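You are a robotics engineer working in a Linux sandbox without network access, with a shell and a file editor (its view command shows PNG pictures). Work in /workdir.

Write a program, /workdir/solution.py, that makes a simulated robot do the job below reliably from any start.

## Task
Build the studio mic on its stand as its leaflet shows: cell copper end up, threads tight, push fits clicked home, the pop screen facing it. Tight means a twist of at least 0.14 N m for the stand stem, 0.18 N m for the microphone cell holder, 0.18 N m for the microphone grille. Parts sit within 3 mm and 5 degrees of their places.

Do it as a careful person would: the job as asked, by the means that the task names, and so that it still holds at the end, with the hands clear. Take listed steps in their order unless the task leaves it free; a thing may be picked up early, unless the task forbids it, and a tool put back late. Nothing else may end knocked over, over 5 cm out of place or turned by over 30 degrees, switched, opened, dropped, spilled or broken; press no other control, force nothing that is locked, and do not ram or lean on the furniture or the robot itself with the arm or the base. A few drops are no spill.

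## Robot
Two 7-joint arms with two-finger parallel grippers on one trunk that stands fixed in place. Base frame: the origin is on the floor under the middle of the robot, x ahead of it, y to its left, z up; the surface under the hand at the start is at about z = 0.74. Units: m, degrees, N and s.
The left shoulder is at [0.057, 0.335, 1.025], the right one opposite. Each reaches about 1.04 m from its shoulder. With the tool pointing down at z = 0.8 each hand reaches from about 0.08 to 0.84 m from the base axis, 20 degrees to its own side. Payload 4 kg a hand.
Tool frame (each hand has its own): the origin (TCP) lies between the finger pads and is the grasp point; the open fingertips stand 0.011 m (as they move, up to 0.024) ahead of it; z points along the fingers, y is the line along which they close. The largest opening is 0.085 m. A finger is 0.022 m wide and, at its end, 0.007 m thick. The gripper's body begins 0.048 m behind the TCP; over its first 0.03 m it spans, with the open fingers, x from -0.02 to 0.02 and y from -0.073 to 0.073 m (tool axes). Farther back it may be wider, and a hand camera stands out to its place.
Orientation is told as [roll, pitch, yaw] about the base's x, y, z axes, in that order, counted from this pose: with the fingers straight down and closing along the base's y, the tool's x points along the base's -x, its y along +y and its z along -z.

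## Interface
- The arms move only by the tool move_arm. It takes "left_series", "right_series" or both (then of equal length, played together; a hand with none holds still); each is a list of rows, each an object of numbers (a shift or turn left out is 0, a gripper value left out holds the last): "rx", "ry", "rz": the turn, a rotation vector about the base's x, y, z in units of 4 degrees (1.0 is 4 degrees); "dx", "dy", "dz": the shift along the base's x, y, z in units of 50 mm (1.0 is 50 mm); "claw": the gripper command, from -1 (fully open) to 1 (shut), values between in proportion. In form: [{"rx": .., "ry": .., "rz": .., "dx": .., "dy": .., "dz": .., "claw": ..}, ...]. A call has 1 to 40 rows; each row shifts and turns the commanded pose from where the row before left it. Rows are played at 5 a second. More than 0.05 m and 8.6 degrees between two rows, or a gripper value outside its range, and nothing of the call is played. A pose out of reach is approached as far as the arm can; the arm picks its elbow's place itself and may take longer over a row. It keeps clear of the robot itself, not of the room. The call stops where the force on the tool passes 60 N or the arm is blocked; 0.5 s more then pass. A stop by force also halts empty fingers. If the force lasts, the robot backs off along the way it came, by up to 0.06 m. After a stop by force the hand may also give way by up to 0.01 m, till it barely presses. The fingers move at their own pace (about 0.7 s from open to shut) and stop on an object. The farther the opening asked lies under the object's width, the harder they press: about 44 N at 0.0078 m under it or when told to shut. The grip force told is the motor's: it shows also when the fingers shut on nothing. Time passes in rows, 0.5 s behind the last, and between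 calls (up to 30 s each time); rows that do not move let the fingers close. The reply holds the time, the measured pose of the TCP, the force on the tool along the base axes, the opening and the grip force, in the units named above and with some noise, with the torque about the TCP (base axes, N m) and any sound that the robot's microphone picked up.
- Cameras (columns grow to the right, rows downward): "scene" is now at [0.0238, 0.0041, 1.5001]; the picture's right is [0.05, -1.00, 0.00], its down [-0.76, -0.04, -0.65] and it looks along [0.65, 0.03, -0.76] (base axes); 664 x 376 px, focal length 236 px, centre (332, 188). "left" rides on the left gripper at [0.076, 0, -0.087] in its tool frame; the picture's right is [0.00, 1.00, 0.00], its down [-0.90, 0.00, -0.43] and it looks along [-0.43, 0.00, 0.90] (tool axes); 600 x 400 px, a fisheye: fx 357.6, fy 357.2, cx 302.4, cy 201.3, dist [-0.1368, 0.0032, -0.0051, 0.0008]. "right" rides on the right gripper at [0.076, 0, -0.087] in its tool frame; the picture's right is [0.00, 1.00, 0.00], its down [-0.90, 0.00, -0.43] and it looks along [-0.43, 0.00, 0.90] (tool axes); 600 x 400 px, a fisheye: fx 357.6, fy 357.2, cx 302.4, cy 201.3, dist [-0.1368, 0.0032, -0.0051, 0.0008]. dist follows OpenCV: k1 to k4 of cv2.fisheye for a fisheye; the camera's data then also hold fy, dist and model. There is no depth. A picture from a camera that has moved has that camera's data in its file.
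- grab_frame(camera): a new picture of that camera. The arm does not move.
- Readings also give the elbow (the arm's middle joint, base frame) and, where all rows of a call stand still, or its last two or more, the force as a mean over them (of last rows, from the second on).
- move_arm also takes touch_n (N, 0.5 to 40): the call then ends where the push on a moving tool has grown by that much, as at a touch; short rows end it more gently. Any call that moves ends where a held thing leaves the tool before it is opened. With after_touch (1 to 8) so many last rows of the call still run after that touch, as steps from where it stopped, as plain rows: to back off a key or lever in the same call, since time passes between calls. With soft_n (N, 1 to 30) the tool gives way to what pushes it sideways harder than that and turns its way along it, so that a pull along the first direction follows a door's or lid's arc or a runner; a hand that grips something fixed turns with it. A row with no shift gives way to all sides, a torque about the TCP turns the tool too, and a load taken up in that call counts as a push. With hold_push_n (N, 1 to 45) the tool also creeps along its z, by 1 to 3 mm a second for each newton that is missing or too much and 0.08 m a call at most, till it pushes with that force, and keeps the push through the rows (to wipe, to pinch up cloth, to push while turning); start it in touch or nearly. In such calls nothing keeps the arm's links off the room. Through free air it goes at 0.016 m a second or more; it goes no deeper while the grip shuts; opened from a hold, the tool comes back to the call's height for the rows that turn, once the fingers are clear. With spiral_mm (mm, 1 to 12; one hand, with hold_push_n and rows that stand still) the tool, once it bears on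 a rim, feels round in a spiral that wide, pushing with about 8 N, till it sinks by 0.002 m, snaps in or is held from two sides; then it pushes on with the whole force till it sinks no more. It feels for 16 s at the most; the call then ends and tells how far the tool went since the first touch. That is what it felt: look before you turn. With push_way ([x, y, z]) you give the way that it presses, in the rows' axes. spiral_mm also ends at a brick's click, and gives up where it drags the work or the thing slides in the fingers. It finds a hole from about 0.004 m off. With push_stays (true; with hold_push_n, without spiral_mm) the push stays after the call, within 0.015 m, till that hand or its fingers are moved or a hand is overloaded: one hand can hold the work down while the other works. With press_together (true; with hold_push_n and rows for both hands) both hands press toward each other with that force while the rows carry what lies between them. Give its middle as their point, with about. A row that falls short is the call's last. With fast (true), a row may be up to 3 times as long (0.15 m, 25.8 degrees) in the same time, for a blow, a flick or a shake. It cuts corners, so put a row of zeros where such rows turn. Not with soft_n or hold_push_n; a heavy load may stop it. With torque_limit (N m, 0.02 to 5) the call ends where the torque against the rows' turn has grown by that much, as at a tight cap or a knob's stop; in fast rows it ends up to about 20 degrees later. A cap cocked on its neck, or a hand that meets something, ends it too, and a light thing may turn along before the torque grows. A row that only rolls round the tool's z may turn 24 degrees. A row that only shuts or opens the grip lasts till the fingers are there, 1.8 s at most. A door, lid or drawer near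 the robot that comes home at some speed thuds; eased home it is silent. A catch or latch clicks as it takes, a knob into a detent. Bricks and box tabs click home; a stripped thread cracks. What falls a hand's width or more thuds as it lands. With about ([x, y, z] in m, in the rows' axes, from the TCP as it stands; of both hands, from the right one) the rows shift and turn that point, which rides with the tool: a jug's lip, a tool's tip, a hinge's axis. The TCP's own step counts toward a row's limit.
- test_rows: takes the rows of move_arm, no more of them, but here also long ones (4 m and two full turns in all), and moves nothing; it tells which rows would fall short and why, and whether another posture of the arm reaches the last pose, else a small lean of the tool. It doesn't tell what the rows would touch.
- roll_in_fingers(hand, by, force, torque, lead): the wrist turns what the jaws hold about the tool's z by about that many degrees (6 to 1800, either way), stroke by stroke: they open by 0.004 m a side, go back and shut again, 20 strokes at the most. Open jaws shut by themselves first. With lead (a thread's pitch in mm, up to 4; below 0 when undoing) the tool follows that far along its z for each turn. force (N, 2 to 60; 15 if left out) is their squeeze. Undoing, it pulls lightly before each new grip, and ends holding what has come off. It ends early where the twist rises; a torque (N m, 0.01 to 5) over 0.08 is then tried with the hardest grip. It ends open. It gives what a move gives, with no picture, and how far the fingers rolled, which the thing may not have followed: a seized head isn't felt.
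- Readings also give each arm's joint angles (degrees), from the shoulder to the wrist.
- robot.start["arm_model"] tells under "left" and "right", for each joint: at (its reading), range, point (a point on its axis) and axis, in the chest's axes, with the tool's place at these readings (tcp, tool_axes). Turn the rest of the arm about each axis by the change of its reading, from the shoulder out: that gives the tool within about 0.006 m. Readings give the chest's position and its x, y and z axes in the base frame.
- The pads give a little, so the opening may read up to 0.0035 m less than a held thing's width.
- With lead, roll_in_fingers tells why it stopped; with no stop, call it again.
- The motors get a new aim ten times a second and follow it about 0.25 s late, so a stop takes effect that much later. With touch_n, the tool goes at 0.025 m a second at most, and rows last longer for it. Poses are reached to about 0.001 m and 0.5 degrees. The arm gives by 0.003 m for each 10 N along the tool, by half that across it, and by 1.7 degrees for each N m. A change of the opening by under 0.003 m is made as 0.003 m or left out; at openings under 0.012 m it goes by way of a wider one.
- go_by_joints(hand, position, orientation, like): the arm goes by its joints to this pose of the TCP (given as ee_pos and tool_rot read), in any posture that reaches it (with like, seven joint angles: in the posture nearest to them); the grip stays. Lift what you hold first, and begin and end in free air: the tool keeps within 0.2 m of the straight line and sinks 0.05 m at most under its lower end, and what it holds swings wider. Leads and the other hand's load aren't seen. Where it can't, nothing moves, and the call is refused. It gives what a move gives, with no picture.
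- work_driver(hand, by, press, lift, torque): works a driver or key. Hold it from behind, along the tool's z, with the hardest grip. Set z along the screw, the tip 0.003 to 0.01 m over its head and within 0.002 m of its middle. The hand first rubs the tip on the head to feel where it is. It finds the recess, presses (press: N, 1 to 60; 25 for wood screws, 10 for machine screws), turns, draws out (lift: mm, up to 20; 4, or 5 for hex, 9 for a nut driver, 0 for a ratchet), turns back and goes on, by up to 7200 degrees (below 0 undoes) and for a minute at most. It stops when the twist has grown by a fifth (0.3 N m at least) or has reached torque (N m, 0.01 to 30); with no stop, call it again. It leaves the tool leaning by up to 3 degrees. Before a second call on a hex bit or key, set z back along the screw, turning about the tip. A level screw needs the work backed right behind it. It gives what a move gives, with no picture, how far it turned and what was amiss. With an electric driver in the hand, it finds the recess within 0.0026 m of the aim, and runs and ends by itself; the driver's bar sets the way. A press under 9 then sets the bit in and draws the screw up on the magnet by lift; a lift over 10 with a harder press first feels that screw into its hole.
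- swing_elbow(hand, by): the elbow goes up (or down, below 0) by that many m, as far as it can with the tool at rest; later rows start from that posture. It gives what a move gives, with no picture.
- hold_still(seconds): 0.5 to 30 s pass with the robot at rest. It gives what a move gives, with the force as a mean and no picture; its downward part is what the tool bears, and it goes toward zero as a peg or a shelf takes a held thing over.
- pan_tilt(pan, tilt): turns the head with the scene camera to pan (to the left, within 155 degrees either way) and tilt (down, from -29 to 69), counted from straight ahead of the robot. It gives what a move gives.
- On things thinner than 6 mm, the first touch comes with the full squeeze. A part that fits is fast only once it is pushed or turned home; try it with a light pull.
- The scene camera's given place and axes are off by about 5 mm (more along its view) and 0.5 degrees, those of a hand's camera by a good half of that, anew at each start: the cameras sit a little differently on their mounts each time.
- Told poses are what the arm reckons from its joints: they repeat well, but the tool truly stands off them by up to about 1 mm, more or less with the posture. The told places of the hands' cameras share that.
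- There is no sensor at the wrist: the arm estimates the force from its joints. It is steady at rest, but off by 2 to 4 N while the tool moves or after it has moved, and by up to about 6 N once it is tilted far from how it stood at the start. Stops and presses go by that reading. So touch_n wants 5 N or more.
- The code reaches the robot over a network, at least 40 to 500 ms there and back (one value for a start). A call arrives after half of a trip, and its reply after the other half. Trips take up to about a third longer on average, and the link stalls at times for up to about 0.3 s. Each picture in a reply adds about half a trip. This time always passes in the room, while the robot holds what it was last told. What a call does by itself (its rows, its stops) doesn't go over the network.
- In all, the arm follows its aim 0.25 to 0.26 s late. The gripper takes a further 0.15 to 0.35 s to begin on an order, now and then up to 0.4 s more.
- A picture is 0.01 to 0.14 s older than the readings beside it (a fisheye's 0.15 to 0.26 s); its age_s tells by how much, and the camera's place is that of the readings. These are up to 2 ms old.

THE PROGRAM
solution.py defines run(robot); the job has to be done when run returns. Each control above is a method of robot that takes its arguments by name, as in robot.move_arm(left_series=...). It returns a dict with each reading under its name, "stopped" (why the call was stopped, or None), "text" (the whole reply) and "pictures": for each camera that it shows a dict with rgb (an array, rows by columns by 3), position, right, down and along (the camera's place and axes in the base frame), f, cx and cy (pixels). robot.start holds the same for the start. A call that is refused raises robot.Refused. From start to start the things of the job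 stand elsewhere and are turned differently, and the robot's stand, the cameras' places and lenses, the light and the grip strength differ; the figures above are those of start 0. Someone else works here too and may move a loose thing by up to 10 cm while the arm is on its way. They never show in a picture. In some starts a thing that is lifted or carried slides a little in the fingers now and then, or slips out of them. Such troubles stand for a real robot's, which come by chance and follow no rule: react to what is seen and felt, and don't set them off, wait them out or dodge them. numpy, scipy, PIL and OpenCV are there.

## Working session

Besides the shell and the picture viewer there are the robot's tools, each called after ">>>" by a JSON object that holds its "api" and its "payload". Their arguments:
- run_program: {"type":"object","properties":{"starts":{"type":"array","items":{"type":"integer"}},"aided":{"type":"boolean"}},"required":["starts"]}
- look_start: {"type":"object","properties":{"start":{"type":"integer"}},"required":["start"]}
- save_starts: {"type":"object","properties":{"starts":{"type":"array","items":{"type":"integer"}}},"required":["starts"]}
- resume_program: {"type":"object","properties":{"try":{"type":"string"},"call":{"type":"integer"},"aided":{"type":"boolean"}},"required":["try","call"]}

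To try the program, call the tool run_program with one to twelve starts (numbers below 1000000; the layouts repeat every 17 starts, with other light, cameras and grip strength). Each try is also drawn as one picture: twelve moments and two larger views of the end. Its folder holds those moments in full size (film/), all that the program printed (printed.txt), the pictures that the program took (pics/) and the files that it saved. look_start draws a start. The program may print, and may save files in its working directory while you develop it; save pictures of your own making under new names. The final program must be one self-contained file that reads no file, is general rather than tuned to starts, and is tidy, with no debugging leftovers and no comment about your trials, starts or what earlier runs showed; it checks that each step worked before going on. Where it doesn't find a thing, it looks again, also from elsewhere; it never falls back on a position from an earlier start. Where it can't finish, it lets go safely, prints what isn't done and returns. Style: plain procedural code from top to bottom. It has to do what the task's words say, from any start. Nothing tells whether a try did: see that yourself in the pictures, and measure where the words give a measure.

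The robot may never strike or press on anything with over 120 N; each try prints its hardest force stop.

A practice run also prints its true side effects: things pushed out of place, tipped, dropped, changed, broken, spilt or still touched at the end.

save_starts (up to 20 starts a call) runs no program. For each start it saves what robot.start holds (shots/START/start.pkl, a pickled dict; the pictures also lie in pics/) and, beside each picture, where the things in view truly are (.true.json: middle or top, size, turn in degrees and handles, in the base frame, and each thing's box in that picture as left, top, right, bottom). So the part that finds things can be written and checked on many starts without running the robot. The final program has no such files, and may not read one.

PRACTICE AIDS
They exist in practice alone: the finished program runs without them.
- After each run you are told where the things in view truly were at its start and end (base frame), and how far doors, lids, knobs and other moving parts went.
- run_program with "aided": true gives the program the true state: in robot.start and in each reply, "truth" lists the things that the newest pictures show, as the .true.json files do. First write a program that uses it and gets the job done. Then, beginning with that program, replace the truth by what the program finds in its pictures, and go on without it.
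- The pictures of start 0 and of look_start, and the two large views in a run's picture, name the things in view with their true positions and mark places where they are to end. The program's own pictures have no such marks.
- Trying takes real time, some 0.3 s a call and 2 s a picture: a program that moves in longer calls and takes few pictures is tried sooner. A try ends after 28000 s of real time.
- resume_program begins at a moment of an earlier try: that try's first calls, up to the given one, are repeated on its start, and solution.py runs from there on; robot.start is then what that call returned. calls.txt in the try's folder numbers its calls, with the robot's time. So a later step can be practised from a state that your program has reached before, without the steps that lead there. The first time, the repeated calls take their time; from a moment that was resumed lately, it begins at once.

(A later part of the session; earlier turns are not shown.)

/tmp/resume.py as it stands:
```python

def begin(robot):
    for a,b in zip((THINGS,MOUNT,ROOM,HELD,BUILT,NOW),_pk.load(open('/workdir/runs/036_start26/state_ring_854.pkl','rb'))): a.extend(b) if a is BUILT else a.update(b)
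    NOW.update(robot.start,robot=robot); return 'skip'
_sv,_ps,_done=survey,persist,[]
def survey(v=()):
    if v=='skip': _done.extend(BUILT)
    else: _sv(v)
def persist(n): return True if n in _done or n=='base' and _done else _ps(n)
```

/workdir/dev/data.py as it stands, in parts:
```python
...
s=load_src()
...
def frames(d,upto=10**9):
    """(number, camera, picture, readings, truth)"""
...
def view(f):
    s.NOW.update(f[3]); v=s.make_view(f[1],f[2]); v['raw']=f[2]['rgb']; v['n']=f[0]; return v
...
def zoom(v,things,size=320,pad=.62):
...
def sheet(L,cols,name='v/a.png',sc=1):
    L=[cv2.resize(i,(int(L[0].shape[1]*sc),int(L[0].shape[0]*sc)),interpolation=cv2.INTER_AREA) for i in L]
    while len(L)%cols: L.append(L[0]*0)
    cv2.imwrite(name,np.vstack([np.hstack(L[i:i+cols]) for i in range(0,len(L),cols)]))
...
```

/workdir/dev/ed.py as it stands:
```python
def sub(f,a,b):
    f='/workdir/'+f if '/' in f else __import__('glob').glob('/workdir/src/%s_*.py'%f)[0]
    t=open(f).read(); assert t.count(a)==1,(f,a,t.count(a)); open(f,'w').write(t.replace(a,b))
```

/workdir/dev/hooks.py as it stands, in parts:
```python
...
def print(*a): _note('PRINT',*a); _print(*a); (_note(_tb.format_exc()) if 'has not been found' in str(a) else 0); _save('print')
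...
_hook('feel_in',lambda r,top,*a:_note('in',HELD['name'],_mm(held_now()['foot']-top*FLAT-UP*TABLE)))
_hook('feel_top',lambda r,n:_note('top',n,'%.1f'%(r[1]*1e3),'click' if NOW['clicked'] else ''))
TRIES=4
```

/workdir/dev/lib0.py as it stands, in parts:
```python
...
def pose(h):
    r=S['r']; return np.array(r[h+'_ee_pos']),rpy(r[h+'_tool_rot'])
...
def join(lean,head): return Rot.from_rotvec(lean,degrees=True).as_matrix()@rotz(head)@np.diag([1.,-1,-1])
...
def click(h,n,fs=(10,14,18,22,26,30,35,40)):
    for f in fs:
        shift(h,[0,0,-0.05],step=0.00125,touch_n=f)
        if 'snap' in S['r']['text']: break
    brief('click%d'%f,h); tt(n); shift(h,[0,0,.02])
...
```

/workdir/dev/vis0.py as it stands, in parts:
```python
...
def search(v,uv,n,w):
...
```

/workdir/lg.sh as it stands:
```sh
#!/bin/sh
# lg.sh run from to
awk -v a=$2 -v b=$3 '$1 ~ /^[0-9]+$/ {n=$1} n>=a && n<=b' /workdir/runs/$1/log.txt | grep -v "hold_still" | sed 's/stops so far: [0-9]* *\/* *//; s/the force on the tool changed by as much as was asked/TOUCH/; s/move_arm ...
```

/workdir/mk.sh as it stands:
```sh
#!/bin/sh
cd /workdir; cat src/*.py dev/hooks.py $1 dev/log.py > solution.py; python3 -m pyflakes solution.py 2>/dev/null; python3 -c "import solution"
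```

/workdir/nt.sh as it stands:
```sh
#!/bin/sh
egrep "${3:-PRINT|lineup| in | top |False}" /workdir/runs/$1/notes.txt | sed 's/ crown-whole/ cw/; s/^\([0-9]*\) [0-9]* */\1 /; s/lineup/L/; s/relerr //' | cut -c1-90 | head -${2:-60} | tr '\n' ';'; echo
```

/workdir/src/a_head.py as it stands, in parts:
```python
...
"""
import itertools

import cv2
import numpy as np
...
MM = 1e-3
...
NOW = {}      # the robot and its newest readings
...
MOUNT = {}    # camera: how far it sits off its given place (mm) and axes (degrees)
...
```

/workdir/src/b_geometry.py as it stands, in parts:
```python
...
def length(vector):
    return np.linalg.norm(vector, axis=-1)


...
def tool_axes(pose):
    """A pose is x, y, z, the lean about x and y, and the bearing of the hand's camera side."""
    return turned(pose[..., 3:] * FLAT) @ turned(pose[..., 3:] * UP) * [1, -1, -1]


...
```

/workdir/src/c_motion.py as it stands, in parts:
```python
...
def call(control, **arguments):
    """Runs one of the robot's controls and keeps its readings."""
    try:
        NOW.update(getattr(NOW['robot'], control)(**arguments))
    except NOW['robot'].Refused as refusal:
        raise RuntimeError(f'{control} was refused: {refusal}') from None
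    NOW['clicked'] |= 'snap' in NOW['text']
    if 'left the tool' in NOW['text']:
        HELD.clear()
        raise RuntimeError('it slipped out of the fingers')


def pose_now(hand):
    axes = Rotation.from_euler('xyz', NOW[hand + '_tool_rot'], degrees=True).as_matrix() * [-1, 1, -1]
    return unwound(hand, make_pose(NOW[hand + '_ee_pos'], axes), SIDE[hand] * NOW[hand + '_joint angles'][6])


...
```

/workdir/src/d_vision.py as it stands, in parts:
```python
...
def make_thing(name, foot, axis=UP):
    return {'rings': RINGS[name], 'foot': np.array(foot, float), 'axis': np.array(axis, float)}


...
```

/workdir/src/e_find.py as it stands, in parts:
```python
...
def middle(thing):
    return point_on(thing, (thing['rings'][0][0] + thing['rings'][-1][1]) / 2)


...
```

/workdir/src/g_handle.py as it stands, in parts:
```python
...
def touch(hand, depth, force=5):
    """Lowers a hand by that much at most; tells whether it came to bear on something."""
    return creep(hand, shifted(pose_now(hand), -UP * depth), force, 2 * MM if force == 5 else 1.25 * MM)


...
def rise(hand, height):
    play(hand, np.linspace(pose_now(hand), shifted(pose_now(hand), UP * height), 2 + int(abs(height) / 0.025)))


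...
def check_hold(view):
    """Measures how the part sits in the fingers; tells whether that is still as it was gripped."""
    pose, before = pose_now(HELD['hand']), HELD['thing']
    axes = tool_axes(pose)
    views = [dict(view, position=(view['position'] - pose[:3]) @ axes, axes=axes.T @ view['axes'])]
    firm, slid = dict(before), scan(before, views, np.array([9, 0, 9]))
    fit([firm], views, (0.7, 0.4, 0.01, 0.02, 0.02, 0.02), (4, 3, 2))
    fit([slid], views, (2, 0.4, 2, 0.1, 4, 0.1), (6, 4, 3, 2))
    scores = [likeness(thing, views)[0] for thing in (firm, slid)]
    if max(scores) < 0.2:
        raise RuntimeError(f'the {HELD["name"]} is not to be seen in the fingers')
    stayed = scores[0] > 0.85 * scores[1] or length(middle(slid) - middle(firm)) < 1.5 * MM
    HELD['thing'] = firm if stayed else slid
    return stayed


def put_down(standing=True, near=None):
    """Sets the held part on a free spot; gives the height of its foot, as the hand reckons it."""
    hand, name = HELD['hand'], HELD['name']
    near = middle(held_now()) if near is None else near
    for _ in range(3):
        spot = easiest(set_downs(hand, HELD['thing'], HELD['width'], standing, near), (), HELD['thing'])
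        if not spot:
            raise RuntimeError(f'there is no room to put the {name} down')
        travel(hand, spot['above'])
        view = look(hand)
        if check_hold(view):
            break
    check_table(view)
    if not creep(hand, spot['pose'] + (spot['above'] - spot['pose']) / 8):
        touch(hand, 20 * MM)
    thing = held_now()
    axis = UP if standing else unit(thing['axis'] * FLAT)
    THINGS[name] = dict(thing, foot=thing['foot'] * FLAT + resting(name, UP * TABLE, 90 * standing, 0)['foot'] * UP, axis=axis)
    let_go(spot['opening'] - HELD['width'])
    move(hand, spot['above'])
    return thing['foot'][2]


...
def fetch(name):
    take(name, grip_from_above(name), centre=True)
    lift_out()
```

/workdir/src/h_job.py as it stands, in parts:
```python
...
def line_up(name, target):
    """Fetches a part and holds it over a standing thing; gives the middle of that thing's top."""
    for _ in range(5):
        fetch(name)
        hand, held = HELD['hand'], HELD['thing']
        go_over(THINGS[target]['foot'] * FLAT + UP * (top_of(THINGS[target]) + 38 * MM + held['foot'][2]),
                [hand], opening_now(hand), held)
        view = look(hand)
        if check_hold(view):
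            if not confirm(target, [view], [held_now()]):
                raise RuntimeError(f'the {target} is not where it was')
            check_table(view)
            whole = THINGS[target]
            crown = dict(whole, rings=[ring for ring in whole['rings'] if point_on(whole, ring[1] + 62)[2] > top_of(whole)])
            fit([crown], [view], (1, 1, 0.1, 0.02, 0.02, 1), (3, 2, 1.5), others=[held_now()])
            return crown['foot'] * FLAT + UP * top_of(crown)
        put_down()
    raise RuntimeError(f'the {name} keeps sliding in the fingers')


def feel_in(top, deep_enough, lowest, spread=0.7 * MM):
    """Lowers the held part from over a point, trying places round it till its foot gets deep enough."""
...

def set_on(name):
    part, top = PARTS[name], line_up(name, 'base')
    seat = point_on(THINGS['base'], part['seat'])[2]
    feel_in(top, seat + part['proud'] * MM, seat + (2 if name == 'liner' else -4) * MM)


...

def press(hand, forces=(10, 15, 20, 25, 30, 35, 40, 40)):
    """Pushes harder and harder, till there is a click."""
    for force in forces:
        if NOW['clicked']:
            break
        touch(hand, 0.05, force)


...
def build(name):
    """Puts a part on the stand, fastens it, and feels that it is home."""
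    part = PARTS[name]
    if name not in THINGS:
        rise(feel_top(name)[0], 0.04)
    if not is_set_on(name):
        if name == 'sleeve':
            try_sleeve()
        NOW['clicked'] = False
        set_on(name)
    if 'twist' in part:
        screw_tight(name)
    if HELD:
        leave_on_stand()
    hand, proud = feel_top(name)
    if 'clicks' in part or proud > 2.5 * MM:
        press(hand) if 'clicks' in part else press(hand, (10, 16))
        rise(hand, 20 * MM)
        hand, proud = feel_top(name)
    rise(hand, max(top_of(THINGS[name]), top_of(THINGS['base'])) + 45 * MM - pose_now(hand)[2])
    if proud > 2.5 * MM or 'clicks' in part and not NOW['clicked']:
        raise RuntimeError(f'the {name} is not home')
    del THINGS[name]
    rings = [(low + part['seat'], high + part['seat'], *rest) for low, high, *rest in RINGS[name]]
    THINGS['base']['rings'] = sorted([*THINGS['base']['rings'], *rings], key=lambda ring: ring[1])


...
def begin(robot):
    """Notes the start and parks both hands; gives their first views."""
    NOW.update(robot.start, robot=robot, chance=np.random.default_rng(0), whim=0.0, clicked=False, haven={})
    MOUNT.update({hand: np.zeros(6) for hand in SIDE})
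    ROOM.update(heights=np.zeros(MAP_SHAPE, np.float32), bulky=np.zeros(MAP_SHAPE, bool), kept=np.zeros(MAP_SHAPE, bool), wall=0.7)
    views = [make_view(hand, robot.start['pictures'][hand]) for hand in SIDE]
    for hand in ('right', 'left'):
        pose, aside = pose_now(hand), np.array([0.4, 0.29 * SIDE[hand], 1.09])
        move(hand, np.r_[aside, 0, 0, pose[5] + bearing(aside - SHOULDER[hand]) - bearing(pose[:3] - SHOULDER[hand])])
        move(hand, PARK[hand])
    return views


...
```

>>> {"api": "resume_program", "payload": {"try": "036_start26", "call": 854, "aided": true}}

```text
start 26: the program ran to its end; ended at 2069 s after 243 calls; force stops 0; side effects: none; picture: runs/037_start26/film.png
truly, at the start (base frame, m): microphone stand base middle [0.633, -0.026, 0.755], turned -1.0 degrees; brass spacer middle [0.46, 0.22, 0.744], turned 22.0 degrees; orange rubber damper middle [0.498, -0.276, 0.744], turned -159.0 degrees; copper-topped cell middle [0.491, 0.274, 0.765], turned 49.0 degrees; red trim ring middle [0.399, 0.209, 0.744], turned 169.0 degrees; yellow foam liner middle [0.46, -0.105, 0.754], turned -75.0 degrees; stand stem middle [0.487, 0.151, 0.753], turned 92.0 degrees; microphone cell holder middle [0.513, 0.028, 0.761], turned 121.0 degrees; blue microphone sleeve middle [0.411, 0.004, 0.761], turned -97.0 degrees; microphone preamplifier middle [0.592, 0.194, 0.759], turned -7.0 degrees; microphone capsule middle [0.661, -0.262, 0.751], turned -111.0 degrees; microphone grille middle [0.681, -0.132, 0.763], turned -80.0 degrees; pop screen middle [0.707, 0.227, 0.855], turned -94.0 degrees
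truly, at the end (base frame, m): microphone stand base middle [0.599, 0.015, 0.755], turned 2.0 degrees; red trim ring middle [0.599, 0.015, 0.89], turned 111.0 degrees; stand stem middle [0.599, 0.015, 0.782], turned -2.0 degrees; microphone cell holder middle [0.599, 0.015, 0.826], turned 151.0 degrees; blue microphone sleeve middle [0.599, 0.015, 0.847], turned -102.0 degrees; microphone preamplifier middle [0.599, 0.015, 0.893], turned -37.0 degrees; microphone grille middle [0.599, 0.015, 0.918], turned -107.0 degrees; pop screen middle [0.601, -0.031, 0.861], turned 2.0 degrees; brass thumb nut middle [0.595, -0.463, 0.895], turned -90.0 degrees; valve guard middle [0.595, -0.56, 0.881], turned -90.0 degrees; valve middle [0.595, -0.51, 0.828], turned -90.0 degrees; valve middle [0.595, -0.56, 0.828], turned -90.0 degrees; brass thumb nut middle [0.595, -0.657, 0.895], turned -90.0 degrees; valve middle [0.595, -0.61, 0.828], turned -90.0 degrees; valve amplifier volume knob middle [0.55, -0.648, 0.767], turned to 0.0 degrees (shut -135.0, open 135.0); valve amplifier middle [0.627, -0.56, 0.82], turned -90.0 degrees
truly, parts that move: valve amplifier volume knob turns from -135 (shut) to 135 (open) degrees: 0 at the start, 0 to 0 on the way, 0 at the end
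not done: nothing
```

```bash
cd /workdir && ./nt.sh 037_start26 70 .
```

```text
0 STEP ring;0 take ring left [5.0, 14.0, -20.0] c1.8;5 confirm ring True 0.71 [0.2,-0.7,0.4] tilt0.0;13 hold ring True 0.64 [2.6,0.9,26.7] [-0.4,-0.9,0.8] tilt1.0;17 put (True,) 0.7407;17 take ring right [0.0, -0.0, 50.0] c1.9;24 confirm ring True 0.83 [0.1,-1.1,0.0] tilt0.0;47 hold ring False 0.68 [-2.6,1.1,24.1] [-1.3,-1.4,-0.1] tilt0.0;51 hold ring True 0.66 [-2.5,0.8,24.1] [-1.3,-1.1,0.1] tilt1.0;55 put () 0.7402;55 take ring right [0.0, -0.0, 40.0] c1.8;59 confirm ring True 0.82 [-0.5,-0.7,0.0] tilt0.0;81 hold ring True 0.68 [-0.8,1.1,23.7] [-0.6,-1.5,0.3] tilt0.0;81 confirm base True 0.79 [-0.2,-0.8,0.1] tilt0.0 yaw2;81 L ring [0.4,0.7] cw [0.0,0.0];86 in ring [-0.0,-0.3,163.2];91 top ring 15.2 ;98 top ring -1.2 ;99 STEP liner;99 take liner right [0.0, -0.0, 30.0] c1.9;104 confirm liner True 0.95 [-0.1,-0.8,0.6] tilt0.0;125 hold liner False 0.88 [-2.7,1.2,41.4] [-2.0,-2.1,-2.8] tilt0.0;129 hold liner True 0.94 [-2.8,0.8,41.4] [-1.8,-2.2,-3.0] tilt1.0;133 put () 0.7298;133 take liner left [0.0, -0.0, -40.0] c1.7;139 confirm liner True 0.98 [0.0,-1.1,-0.5] tilt0.0;158 hold liner True 0.85 [-0.5,0.6,38.4] [-0.3,-1.1,0.3] tilt0.0;158 confirm base True 0.79 [0.6,-0.9,0.1] tilt0.0 yaw2;158 L liner [0.8,0.3] cw [-0.1,0.1];163 in liner [-0.5,-0.3,166.9];168 top liner -0.7 ;169 STEP grille;169 take grille right [0.0, -0.0, 20.0] c2.1;176 confirm grille True 0.77 [-1.0,0.4,0.3] tilt0.0;195 hold grille True 0.78 [-1.2,1.0,34.5] [-0.0,-0.9,0.1] tilt0.0;195 confirm base True 0.81 [-0.2,-0.5,0.1] tilt0.0 yaw2;195 L grille [-0.3,0.2] cw [-0.0,-0.1];200 in grille [0.1,-0.5,157.2];208 top grille 0.2 ;209 STEP screen;209 take screen left [-0.0, 0.0, -94.0] c0.1;216 confirm disc True 0.80 ?;228 confirm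 base True 0.86 [0.2,-1.4,0.1] tilt0.0 yaw2;234 in screen [-0.1,-0.1,20.2];243 PRINT not done: nothing;
```

```bash
cd /workdir && ls -l --time-style=+%T runs/037_start26/state* runs/036_start26/state_{base,ring}* runs/036_start26/log.txt | awk '{print $6,$7}'; ls runs/037_start26/film; grep -h "roll_in\|heard" runs/037_start26/log.txt | sed 's/p\[.*F\[/F[/; s/stops so far: [0-9]* *\/* *//' | cut -c1-220; ./lg.sh 037_start26 129 133 140
```

```text
12:31:28 runs/036_start26/log.txt
11:15:39 runs/036_start26/state_base_54.pkl
11:45:41 runs/036_start26/state_ring_854.pkl
13:31:54 runs/037_start26/state_grille_169.pkl
13:29:58 runs/037_start26/state_liner_99.pkl
13:40:27 runs/037_start26/state_print_243.pkl
13:26:55 runs/037_start26/state_ring_0.pkl
13:38:54 runs/037_start26/state_screen_209.pkl
00_0s.png
01_44s.png
02_100s.png
03_159s.png
04_277s.png
05_439s.png
06_714s.png
07_979s.png
08_1205s.png
09_1487s.png
10_1739s.png
11_2069s.png
201 1952.6 roll_in_fingers hand=right by=1800 force=20 torque=0.28 lead=1.25 F[-1.5,0.1,0.6] Mz-0.32 w0.0612 | fingers rolled: 900.0 / strokes: 6
202 1991.4 roll_in_fingers hand=right by=1800 force=20 torque=0.28 lead=1.25 F[0.0,1.2,1.1] Mz-0.16 w0.0612 | fingers rolled: 197.0 / strokes: 4 / stopped: the twist at the wrist rose to the torque asked for
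203 2004.5 roll_in_fingers hand=right by=1800 force=20 torque=0.28 lead=1.25 F[0.2,1.0,1.8] Mz-0.36 w0.0612 | fingers rolled: 8.0 / strokes: 2 / stopped: the twist at the wrist rose to the torque asked for
238 2060.9 move_arm left=40 touch_n=25 F[0.2,2.0,2.5] Mz0.09 w0.006 | heard: snap / stopped in row 16 (left hand): the force on the tool changed by as much as was asked
129  grab_frame camera=right
#  hold liner True 0.94 [-2.8,0.8,41.4] [-1.8,-2.2,-3.0] tilt1.0
130 1782.2 right=14 touch_n=10 p[0.4503,0.0208,0.7911] r[-0.2,-0.4,-149.9] q[53,46,19,89,-18,48,3] ey-0.09 F[-0.1,0.9,1.3] Mz-0.01 w0.0313
131 1785.0 right=11 touch_n=5 p[0.4503,0.0204,0.7712] r[-0.2,-0.4,-150.0] q[52,48,18,90,-19,46,4] ey-0.08 F[-0.2,0.7,1.6] Mz-0.13 w0.0313
132 1786.4 right=1 p[0.4502,0.0204,0.7711] r[-0.2,-0.4,-150.0] q[52,48,18,90,-19,46,4] ey-0.08 F[-0.1,0.6,1.1] Mz-0.13 w0.0541
133 1787.6 right=3 p[0.4498,0.0203,0.8618] r[-0.1,-0.7,-150.0] q[54,40,22,85,-17,58,2] ey-0.11 F[-0.2,1.7,0.8] Mz-0.32 w0.0541
# put () 0.7298
# take liner left [0.0, -0.0, -40.0] c1.7
```

View /workdir/runs/037_start26/film.png

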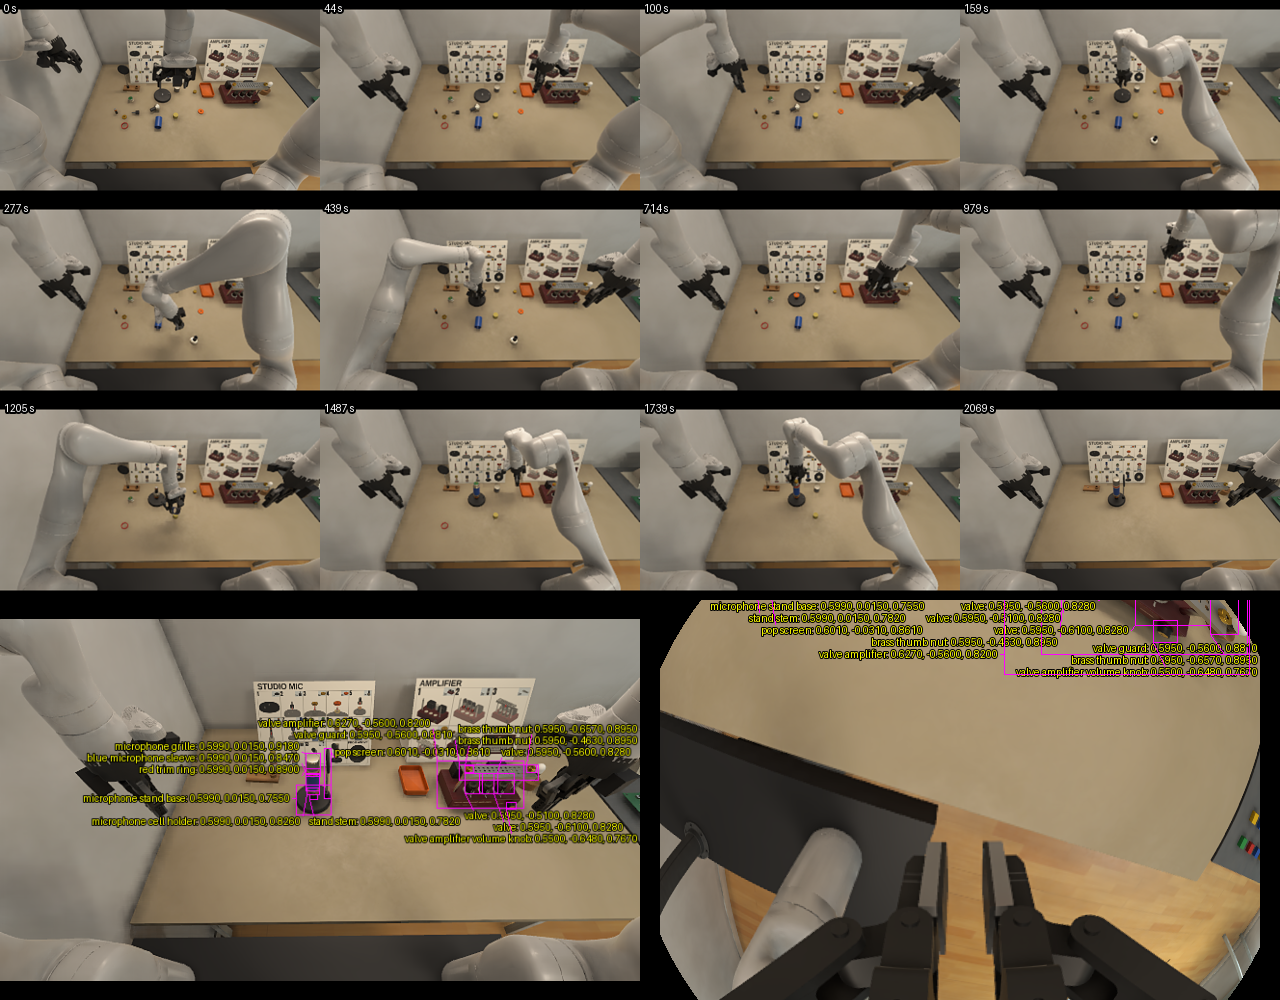

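```bash
cd /workdir && cat > dev/ih.py <<'E'
from data import *
import re
def holds(d,mount=None):
    """in-hand pictures at line-ups: name, view in tool frame, foot, world view"""
    st=pickle.load(open(sorted(glob.glob(d+'/state_*'))[0],'rb')); M=st[1]; N={}; L=open(d+'/notes.txt').read()
    for m in re.finditer(r'(\d+) \d+  hold (\w+) (\w+) \S+ (\S+)',L): N[int(m[1])]=(m[2],np.array(eval(m[4]))/1e3,m[3],bool(re.search(r'^%s \d+ lineup'%m[1],L,re.M)))
    for f in frames(d):
        if f[0] in N:
            s.MOUNT.update(M); v=view(f); pose=s.pose_now(f[1]); A=s.tool_axes(pose)
            yield (*N[f[0]],dict(v,position=(v['position']-pose[:3])@A,axes=A.T@v['axes']),v,f)
if __name__=='__main__':
    L={}
    for d in ('runs/036_start26','runs/037_start26'):
        for n,foot,ok,lu,v,_,_ in holds('/workdir/'+d):
            if lu and n not in L:
                t=s.make_thing(n,foot,-s.UP); L[n]=zoom(v,[t],340,.56); print(n,foot*1e3)
    sheet(list(L.values()),4)
E
python3 dev/ih.py | xargs
```

```text
stem [-1.2 0.6 27.1] spacer [-0.1 0.6 25. ] damper [-1. 0.5 24.1] holder [-1.5 0.5 25.8] cell [-0.6 0.5 61.8] preamp [ 0.6 0.4 36.1] sleeve [-0.5 0.3 62.5] capsule [-1.8 0.5 31.1] ring [-1.7 0.8 24.5] liner [-0.5 0.6 38.4] grille [-1.2 1. 34.5]
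```

View /workdir/v/a.png

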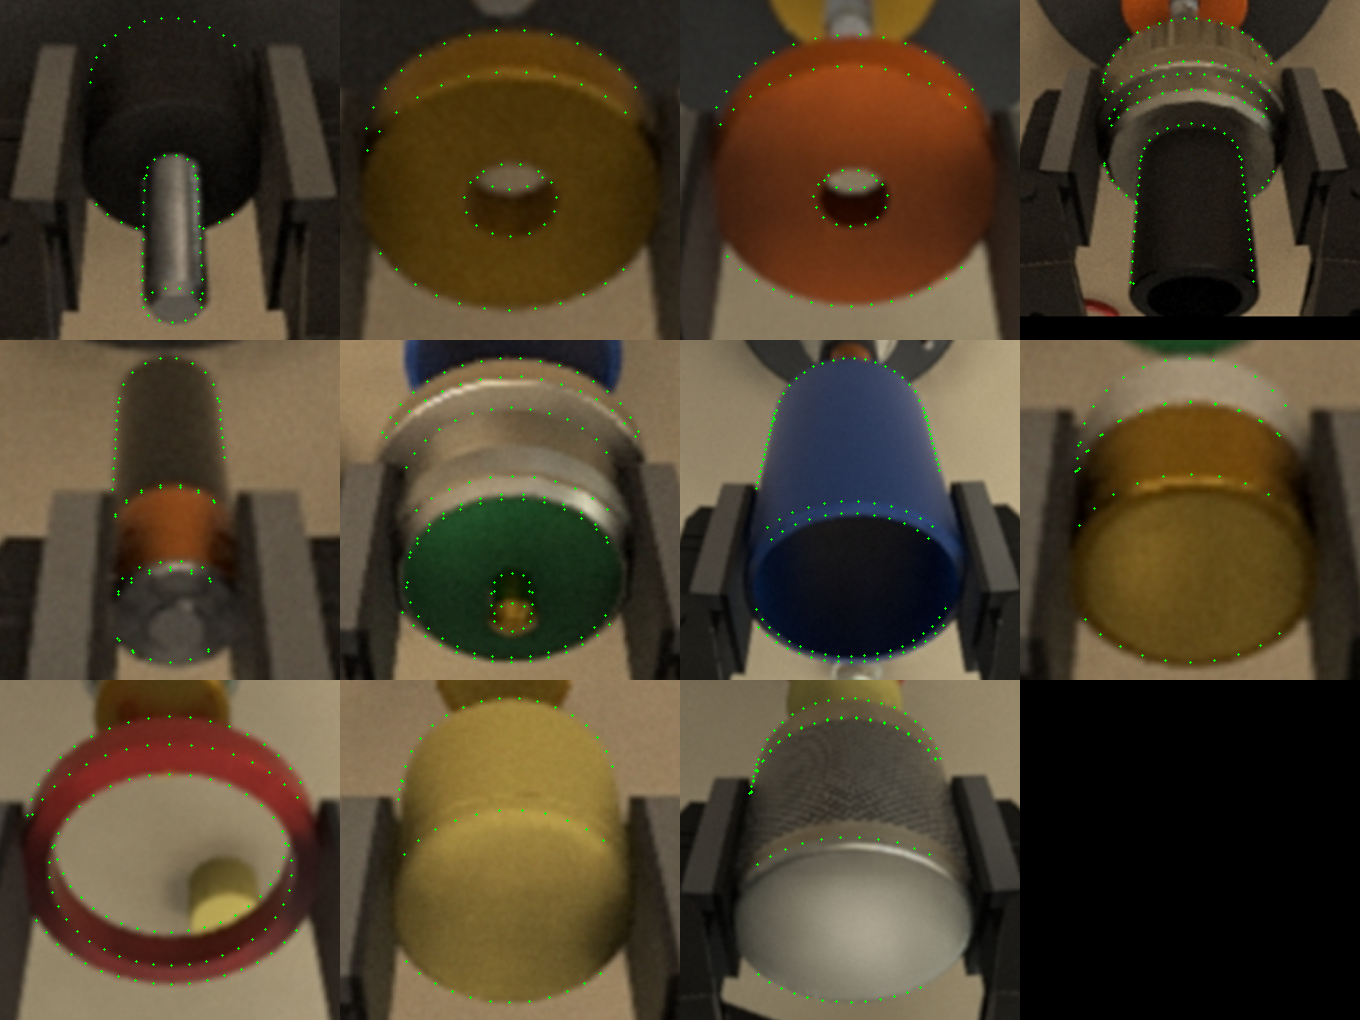

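```bash
cd /workdir && PYTHONPATH=dev python3 - <<'E'
from ed import sub
sub('g',"""    stayed = scores[0] > 0.85 * scores[1] or length(middle(slid) - middle(firm)) < 1.5 * MM
""","""    stayed = scores[0] > 0.75 * scores[1] and -3.2 * MM < (firm['foot'] - before['foot'])[0] < 2 * MM
""")
sub('g',"touch(hand, 20 * MM)","touch(hand, 16 * MM)")
sub('c',"""    NOW['clicked'] |= 'snap' in NOW['text']
""","""    for sound in re.findall(r'\\b(?:snap|pop)\\b', ' '.join(re.findall('heard:.*', NOW['text']))):
        NOW['loose'] = sound == 'pop'
""")
sub('a',"import itertools\n","import itertools\nimport re\n")
sub('h','''def press(hand, forces=(10, 15, 20, 25, 30, 35, 40, 40)):
    """Pushes harder and harder, till there is a click."""
    for force in forces:
        if NOW['clicked']:
            break
        touch(hand, 0.05, force)''','''def press_home(hand):
    """Pushes harder and harder, till the loose push fit clicks."""
    for force in (10, 15, 20, 25, 30, 35, 40):
        if NOW['loose']:
            touch(hand, 0.05, force)
    if NOW['loose']:
        rise(hand, -4 * MM)
        touch(hand, 0.05, 40)''')
sub('h',"""        NOW['clicked'] = False
        set_on(name)""","""        set_on(name)""")
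sub('h',"""    feel_in(top, seat + part""","""    NOW['loose'] |= 'clicks' in part
    feel_in(top, seat + part""")
sub('h',"""    if 'clicks' in part or proud > 2.5 * MM:
        press(hand) if 'clicks' in part else press(hand, (10, 16))
""","""    if NOW['loose'] or proud > 2.5 * MM:
        touch(hand, 0.05, 14)
        press_home(hand)
""")
sub('h',"(10, 15, 20, 25, 30, 35, 40):","(18, 24, 30, 35, 40):")
sub('h',"'clicks' in part and not NOW['clicked']:","NOW['loose']:")
sub('h',"    NOW['clicked'] = False\n","    NOW['loose'] = True\n")
sub('h',"""    press(hand)
    if not NOW['clicked']:""","""    press_home(hand)
    if NOW['loose']:""")
sub('h',"clicked=False","loose=False")
sub('h',"""    for _ in range(5):
        fetch(name)""","""    for tries_left in (3, 2, 1, 0):
        fetch(name)""")
sub('h',"        if check_hold(view):\n","        if check_hold(view) or not tries_left:\n")
sub('h',"""    raise RuntimeError(f'the {name} keeps sliding in the fingers')
""","")
sub('dev/hooks.py',"'click' if NOW['clicked']","'LOOSE' if NOW['loose']")
E
./mk.sh; grep -h "heard" runs/036_start*/log.txt | sed 's/p\[.*F\[/F[/; s/stops so far: [0-9]* *\/* *//' | cut -c1-100 | grep -v thud
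```

```text
716 1357.8 move_arm right=40 touch_n=20 F[1.2,0.1,2.2] Mz-0.24 w0.032 | heard: snap / stopped in row
770 1449.3 move_arm left=40 touch_n=35 F[-2.4,-0.7,2.9] Mz0.23 w0.0121 | heard: snap / stopped in ro
848 1577.4 move_arm left=40 touch_n=30 F[0.1,0.1,4.2] Mz0.0 w0.0 | heard: snap / stopped in row 22 (
1144 1999.5 move_arm left=40 touch_n=10 F[0.0,-0.6,-1.1] Mz0.16 w0.0316 | heard: snap / stopped in r
1197 2090.7 move_arm right=40 touch_n=35 F[-2.3,1.4,4.8] Mz-0.12 w0.0156 | heard: snap / stopped in 
1237 2151.1 move_arm right=40 touch_n=15 F[-1.7,2.6,0.3] Mz-0.16 w0.0 | heard: snap / stopped in row
```

>>> {"api": "run_program", "payload": {"starts": [51,56,62,66], "aided": true}}

```text
start 51: the program ran to its end; ended at 293 s after 198 calls; force stops 0; side effects: none; picture: runs/038_start51/film.png
truly, at the start (base frame, m): microphone stand base middle [0.561, 0.104, 0.755], turned -88.0 degrees; brass spacer middle [0.689, 0.064, 0.744], turned 156.0 degrees; orange rubber damper middle [0.748, 0.077, 0.744], turned -108.0 degrees; copper-topped cell middle [0.664, 0.394, 0.765], turned 29.0 degrees; red trim ring middle [0.655, 0.254, 0.744], turned 38.0 degrees; yellow foam liner middle [0.584, 0.227, 0.754], turned 160.0 degrees; stand stem middle [0.519, -0.021, 0.753], turned 119.0 degrees; microphone cell holder middle [0.861, 0.36, 0.761], turned 172.0 degrees; blue microphone sleeve middle [0.696, -0.053, 0.773], turned -95.0 degrees; microphone preamplifier middle [0.674, 0.165, 0.759], turned -3.0 degrees; microphone capsule middle [0.455, -0.078, 0.751], turned -41.0 degrees; microphone grille middle [0.614, -0.149, 0.763], turned -72.0 degrees; pop screen middle [0.776, 0.31, 0.855], turned -94.0 degrees
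truly, at the end (base frame, m): microphone stand base middle [0.551, 0.088, 0.755], turned -90.0 degrees; brass spacer middle [0.689, 0.064, 0.744], turned 156.0 degrees; orange rubber damper middle [0.748, 0.077, 0.744], turned -108.0 degrees; copper-topped cell middle [0.664, 0.394, 0.765], turned 29.0 degrees; red trim ring middle [0.655, 0.254, 0.744], turned 38.0 degrees; yellow foam liner middle [0.584, 0.227, 0.754], turned 160.0 degrees; stand stem middle [0.57, -0.054, 0.764], turned 79.0 degrees; microphone cell holder middle [0.861, 0.36, 0.761], turned 172.0 degrees; blue microphone sleeve middle [0.696, -0.053, 0.773], turned -95.0 degrees; microphone preamplifier middle [0.674, 0.165, 0.759], turned -3.0 degrees; microphone capsule middle [0.455, -0.078, 0.751], turned -41.0 degrees; microphone grille middle [0.614, -0.149, 0.763], turned -72.0 degrees; pop screen middle [0.776, 0.31, 0.855], turned -94.0 degrees; brass thumb nut middle [0.645, -0.363, 0.895], turned -90.0 degrees; orange tray middle [0.727, -0.25, 0.754], turned -90.0 degrees; valve middle [0.645, -0.41, 0.828], turned -90.0 degrees
stem: the left hand fell short of its aim
stem: the right hand has no free way
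stem: the right hand has no free way
stem: the right hand has no free way
the right hand has no free way
not done: stem, spacer, damper, holder, cell, sleeve, preamp, capsule, ring, liner, grille, screen

start 56: the program ran to its end; ended at 1515 s after 798 calls; force stops 0; side effects: none; picture: runs/038_start56/film.png
truly, at the start (base frame, m): microphone stand base middle [0.647, 0.007, 0.755], turned -83.0 degrees; brass spacer middle [0.449, 0.089, 0.744], turned 121.0 degrees; orange rubber damper middle [0.489, 0.018, 0.744], turned -100.0 degrees; copper-topped cell middle [0.492, 0.05, 0.765], turned -71.0 degrees; red trim ring middle [0.472, 0.163, 0.744], turned -97.0 degrees; yellow foam liner middle [0.491, -0.049, 0.754], turned -35.0 degrees; stand stem middle [0.527, -0.143, 0.753], turned -132.0 degrees; microphone cell holder middle [0.602, 0.314, 0.761], turned -170.0 degrees; blue microphone sleeve middle [0.531, -0.273, 0.761], turned 39.0 degrees; microphone preamplifier middle [0.511, 0.271, 0.759], turned -10.0 degrees; microphone capsule middle [0.706, -0.093, 0.751], turned -78.0 degrees; microphone grille middle [0.408, -0.123, 0.763], turned -1.0 degrees; pop screen middle [0.69, 0.206, 0.855], turned -95.0 degrees; peg board middle [0.688, 0.181, 0.754], turned -95.0 degrees
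truly, at the end (base frame, m): microphone stand base middle [0.614, -0.003, 0.755], turned -78.0 degrees; brass spacer middle [0.614, -0.002, 0.784], turned 99.0 degrees; orange rubber damper middle [0.614, -0.002, 0.792], turned -63.0 degrees; red trim ring middle [0.615, -0.003, 0.89], turned -109.0 degrees; yellow foam liner middle [0.42, -0.058, 0.754], turned 48.0 degrees; stand stem middle [0.614, -0.003, 0.782], turned -33.0 degrees; microphone cell holder middle [0.614, -0.003, 0.826], turned 43.0 degrees; blue microphone sleeve middle [0.614, -0.003, 0.847], turned -34.0 degrees; microphone preamplifier middle [0.614, -0.003, 0.893], turned -17.0 degrees; microphone capsule middle [0.614, -0.003, 0.916], turned -87.0 degrees; microphone grille middle [0.408, -0.123, 0.763], turned -1.0 degrees; pop screen middle [0.69, 0.206, 0.855], turned -95.0 degrees; brass thumb nut middle [0.595, -0.463, 0.895], turned -90.0 degrees; valve guard middle [0.595, -0.56, 0.881], turned -90.0 degrees; valve middle [0.595, -0.51, 0.828], turned -90.0 degrees; peg board middle [0.688, 0.181, 0.754], turned -95.0 degrees
the preamp sinks 4.7 mm into the sleeve
liner: the liner is not to be seen in the fingers
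liner: the liner is not to be seen in the fingers
liner: the liner is not to be seen in the fingers
liner: the liner is not to be seen in the fingers
the liner is not to be seen in the fingers
not done: liner, grille, screen

start 62: the program ran to its end; ended at 1528 s after 763 calls; force stops 0; side effects: none; picture: runs/038_start62/film.png
truly, at the start (base frame, m): microphone stand base middle [0.628, -0.008, 0.755], turned -83.0 degrees; brass spacer middle [0.484, 0.108, 0.744], turned 118.0 degrees; orange rubber damper middle [0.404, 0.008, 0.744], turned 67.0 degrees; copper-topped cell middle [0.757, 0.184, 0.765], turned -91.0 degrees; red trim ring middle [0.51, -0.122, 0.744], turned 118.0 degrees; yellow foam liner middle [0.738, 0.078, 0.754], turned 83.0 degrees; stand stem middle [0.658, -0.151, 0.753], turned 114.0 degrees; microphone cell holder middle [0.505, -0.017, 0.761], turned 7.0 degrees; blue microphone sleeve middle [0.577, 0.121, 0.761], turned -114.0 degrees; microphone preamplifier middle [0.465, 0.191, 0.759], turned -161.0 degrees; microphone capsule middle [0.712, -0.214, 0.751], turned -51.0 degrees; microphone grille middle [0.563, -0.288, 0.763], turned 11.0 degrees; pop screen middle [0.707, 0.205, 0.855], turned -90.0 degrees; brass thumb nut middle [0.595, -0.463, 0.895], turned -90.0 degrees
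truly, at the end (base frame, m): microphone stand base middle [0.608, -0.012, 0.755], turned -87.0 degrees; red trim ring middle [0.608, -0.012, 0.89], turned 86.0 degrees; stand stem middle [0.608, -0.012, 0.782], turned -28.0 degrees; microphone cell holder middle [0.608, -0.012, 0.826], turned -88.0 degrees; blue microphone sleeve middle [0.608, -0.012, 0.847], turned -77.0 degrees; microphone preamplifier middle [0.608, -0.012, 0.893], turned 153.0 degrees; microphone grille middle [0.608, -0.012, 0.918], turned -15.0 degrees; pop screen middle [0.562, -0.014, 0.861], turned 90.0 degrees; brass thumb nut middle [0.595, -0.463, 0.895], turned -90.0 degrees; valve guard middle [0.595, -0.56, 0.881], turned -90.0 degrees; valve middle [0.595, -0.51, 0.828], turned -90.0 degrees; valve middle [0.595, -0.56, 0.828], turned -90.0 degrees; brass thumb nut middle [0.595, -0.657, 0.895], turned -90.0 degrees; valve middle [0.595, -0.61, 0.828], turned -90.0 degrees; valve amplifier volume knob middle [0.55, -0.648, 0.767], turned to 0.0 degrees (shut -135.0, open 135.0); valve amplifier middle [0.627, -0.56, 0.82], turned -90.0 degrees
truly, parts that move: valve amplifier volume knob turns from -135 (shut) to 135 (open) degrees: 0 at the start, 0 to 0 on the way, 0 at the end
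the preamp sinks 4.5 mm into the sleeve
not done: nothing

start 66: the program ran to its end; ended at 1861 s after 921 calls; force stops 0; side effects: none; picture: runs/038_start66/film.png
truly, at the start (base frame, m): microphone stand base middle [0.59, 0.06, 0.755], turned -13.0 degrees; brass spacer middle [0.471, 0.09, 0.744], turned -51.0 degrees; orange rubber damper middle [0.534, -0.175, 0.744], turned -98.0 degrees; copper-topped cell middle [0.607, -0.118, 0.747], turned -71.0 degrees; red trim ring middle [0.656, -0.102, 0.744], turned -128.0 degrees; yellow foam liner middle [0.446, 0.215, 0.754], turned 48.0 degrees; stand stem middle [0.625, -0.22, 0.753], turned 83.0 degrees; microphone cell holder middle [0.419, -0.013, 0.761], turned -109.0 degrees; blue microphone sleeve middle [0.737, 0.02, 0.761], turned -106.0 degrees; microphone preamplifier middle [0.612, 0.183, 0.759], turned 77.0 degrees; microphone capsule middle [0.716, -0.146, 0.751], turned 2.0 degrees; microphone grille middle [0.459, -0.243, 0.763], turned -66.0 degrees; pop screen middle [0.712, 0.248, 0.855], turned -97.0 degrees; brass thumb nut middle [0.595, -0.463, 0.895], turned -90.0 degrees
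truly, at the end (base frame, m): microphone stand base middle [0.58, 0.054, 0.755], turned -14.0 degrees; brass spacer middle [0.581, 0.054, 0.784], turned -49.0 degrees; red trim ring middle [0.58, 0.055, 0.89], turned 65.0 degrees; stand stem middle [0.58, 0.054, 0.782], turned 152.0 degrees; microphone cell holder middle [0.58, 0.054, 0.826], turned 20.0 degrees; blue microphone sleeve middle [0.58, 0.054, 0.847], turned -163.0 degrees; microphone preamplifier middle [0.58, 0.055, 0.893], turned -109.0 degrees; microphone grille middle [0.58, 0.055, 0.918], turned 127.0 degrees; pop screen middle [0.569, 0.009, 0.861], turned 164.0 degrees; brass thumb nut middle [0.595, -0.463, 0.895], turned -90.0 degrees; valve guard middle [0.595, -0.56, 0.881], turned -90.0 degrees; valve middle [0.595, -0.51, 0.828], turned -90.0 degrees; valve middle [0.595, -0.56, 0.828], turned -90.0 degrees; brass thumb nut middle [0.595, -0.657, 0.895], turned -90.0 degrees; valve middle [0.595, -0.61, 0.828], turned -90.0 degrees; valve amplifier volume knob middle [0.55, -0.648, 0.767], turned to 0.0 degrees (shut -135.0, open 135.0)
truly, parts that move: valve amplifier volume knob turns from -135 (shut) to 135 (open) degrees: 0 at the start, 0 to 0 on the way, 0 at the end
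stem: it slipped out of the fingers
stem: it slipped out of the fingers
the preamp sinks 4.9 mm into the sleeve
not done: nothing
```

```bash
cd /workdir && ls && wc -l src/*.py && ls runs | tail -8 && cat mk.sh rs.sh nt.sh lg.sh
```

```text
dev
lg.sh
mk.sh
nt.sh
pics
rs.sh
runs
shots
solution.py
src
start0
tile.py
tr.py
v
   93 src/a_head.py
   86 src/b_geometry.py
   63 src/c_motion.py
  245 src/d_vision.py
  203 src/e_find.py
  182 src/f_plan.py
  230 src/g_handle.py
  356 src/h_job.py
 1458 total
035_start42
036_start26
036_start42
037_start26
038_start51
038_start56
038_start62
038_start66
#!/bin/sh
cd /workdir; cat src/*.py dev/hooks.py $1 dev/log.py > solution.py; python3 -m pyflakes solution.py 2>/dev/null; python3 -c "import solution"
#!/bin/sh
# rs.sh run step : builds a solution that goes on from the saved state
cd /workdir; f=$(ls runs/$1/state_$2*.pkl | head -1); echo $f
cat > /tmp/resume.py <<F

def begin(robot):
    for a,b in zip((THINGS,MOUNT,ROOM,HELD,BUILT,NOW),_pk.load(open('/workdir/$f','rb'))): a.extend(b) if a is BUILT else a.update(b)
    NOW.update(robot.start,robot=robot); return 'skip'
_sv,_ps,_done=survey,persist,[]
def survey(v=()):
    if v=='skip': _done.extend(BUILT)
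    else: _sv(v)
def persist(n): return True if n in _done or n=='base' and _done else _ps(n)
F
./mk.sh /tmp/resume.py
#!/bin/sh
egrep "${3:-PRINT|lineup| in | top |False}" /workdir/runs/$1/notes.txt | sed 's/ crown-whole/ cw/; s/^\([0-9]*\) [0-9]* */\1 /; s/lineup/L/; s/relerr //' | cut -c1-90 | head -${2:-60} | tr '\n' ';'; echo
#!/bin/sh
# lg.sh run from to
awk -v a=$2 -v b=$3 '$1 ~ /^[0-9]+$/ {n=$1} n>=a && n<=b' /workdir/runs/$1/log.txt | grep -v "hold_still" | sed 's/stops so far: [0-9]* *\/* *//; s/the force on the tool changed by as much as was asked/TOUCH/; s/move_arm //; s/hand out of reach, approached as far as the arm can/OOR/; s/ | *$//' | cut -c1-${4:-190}
```

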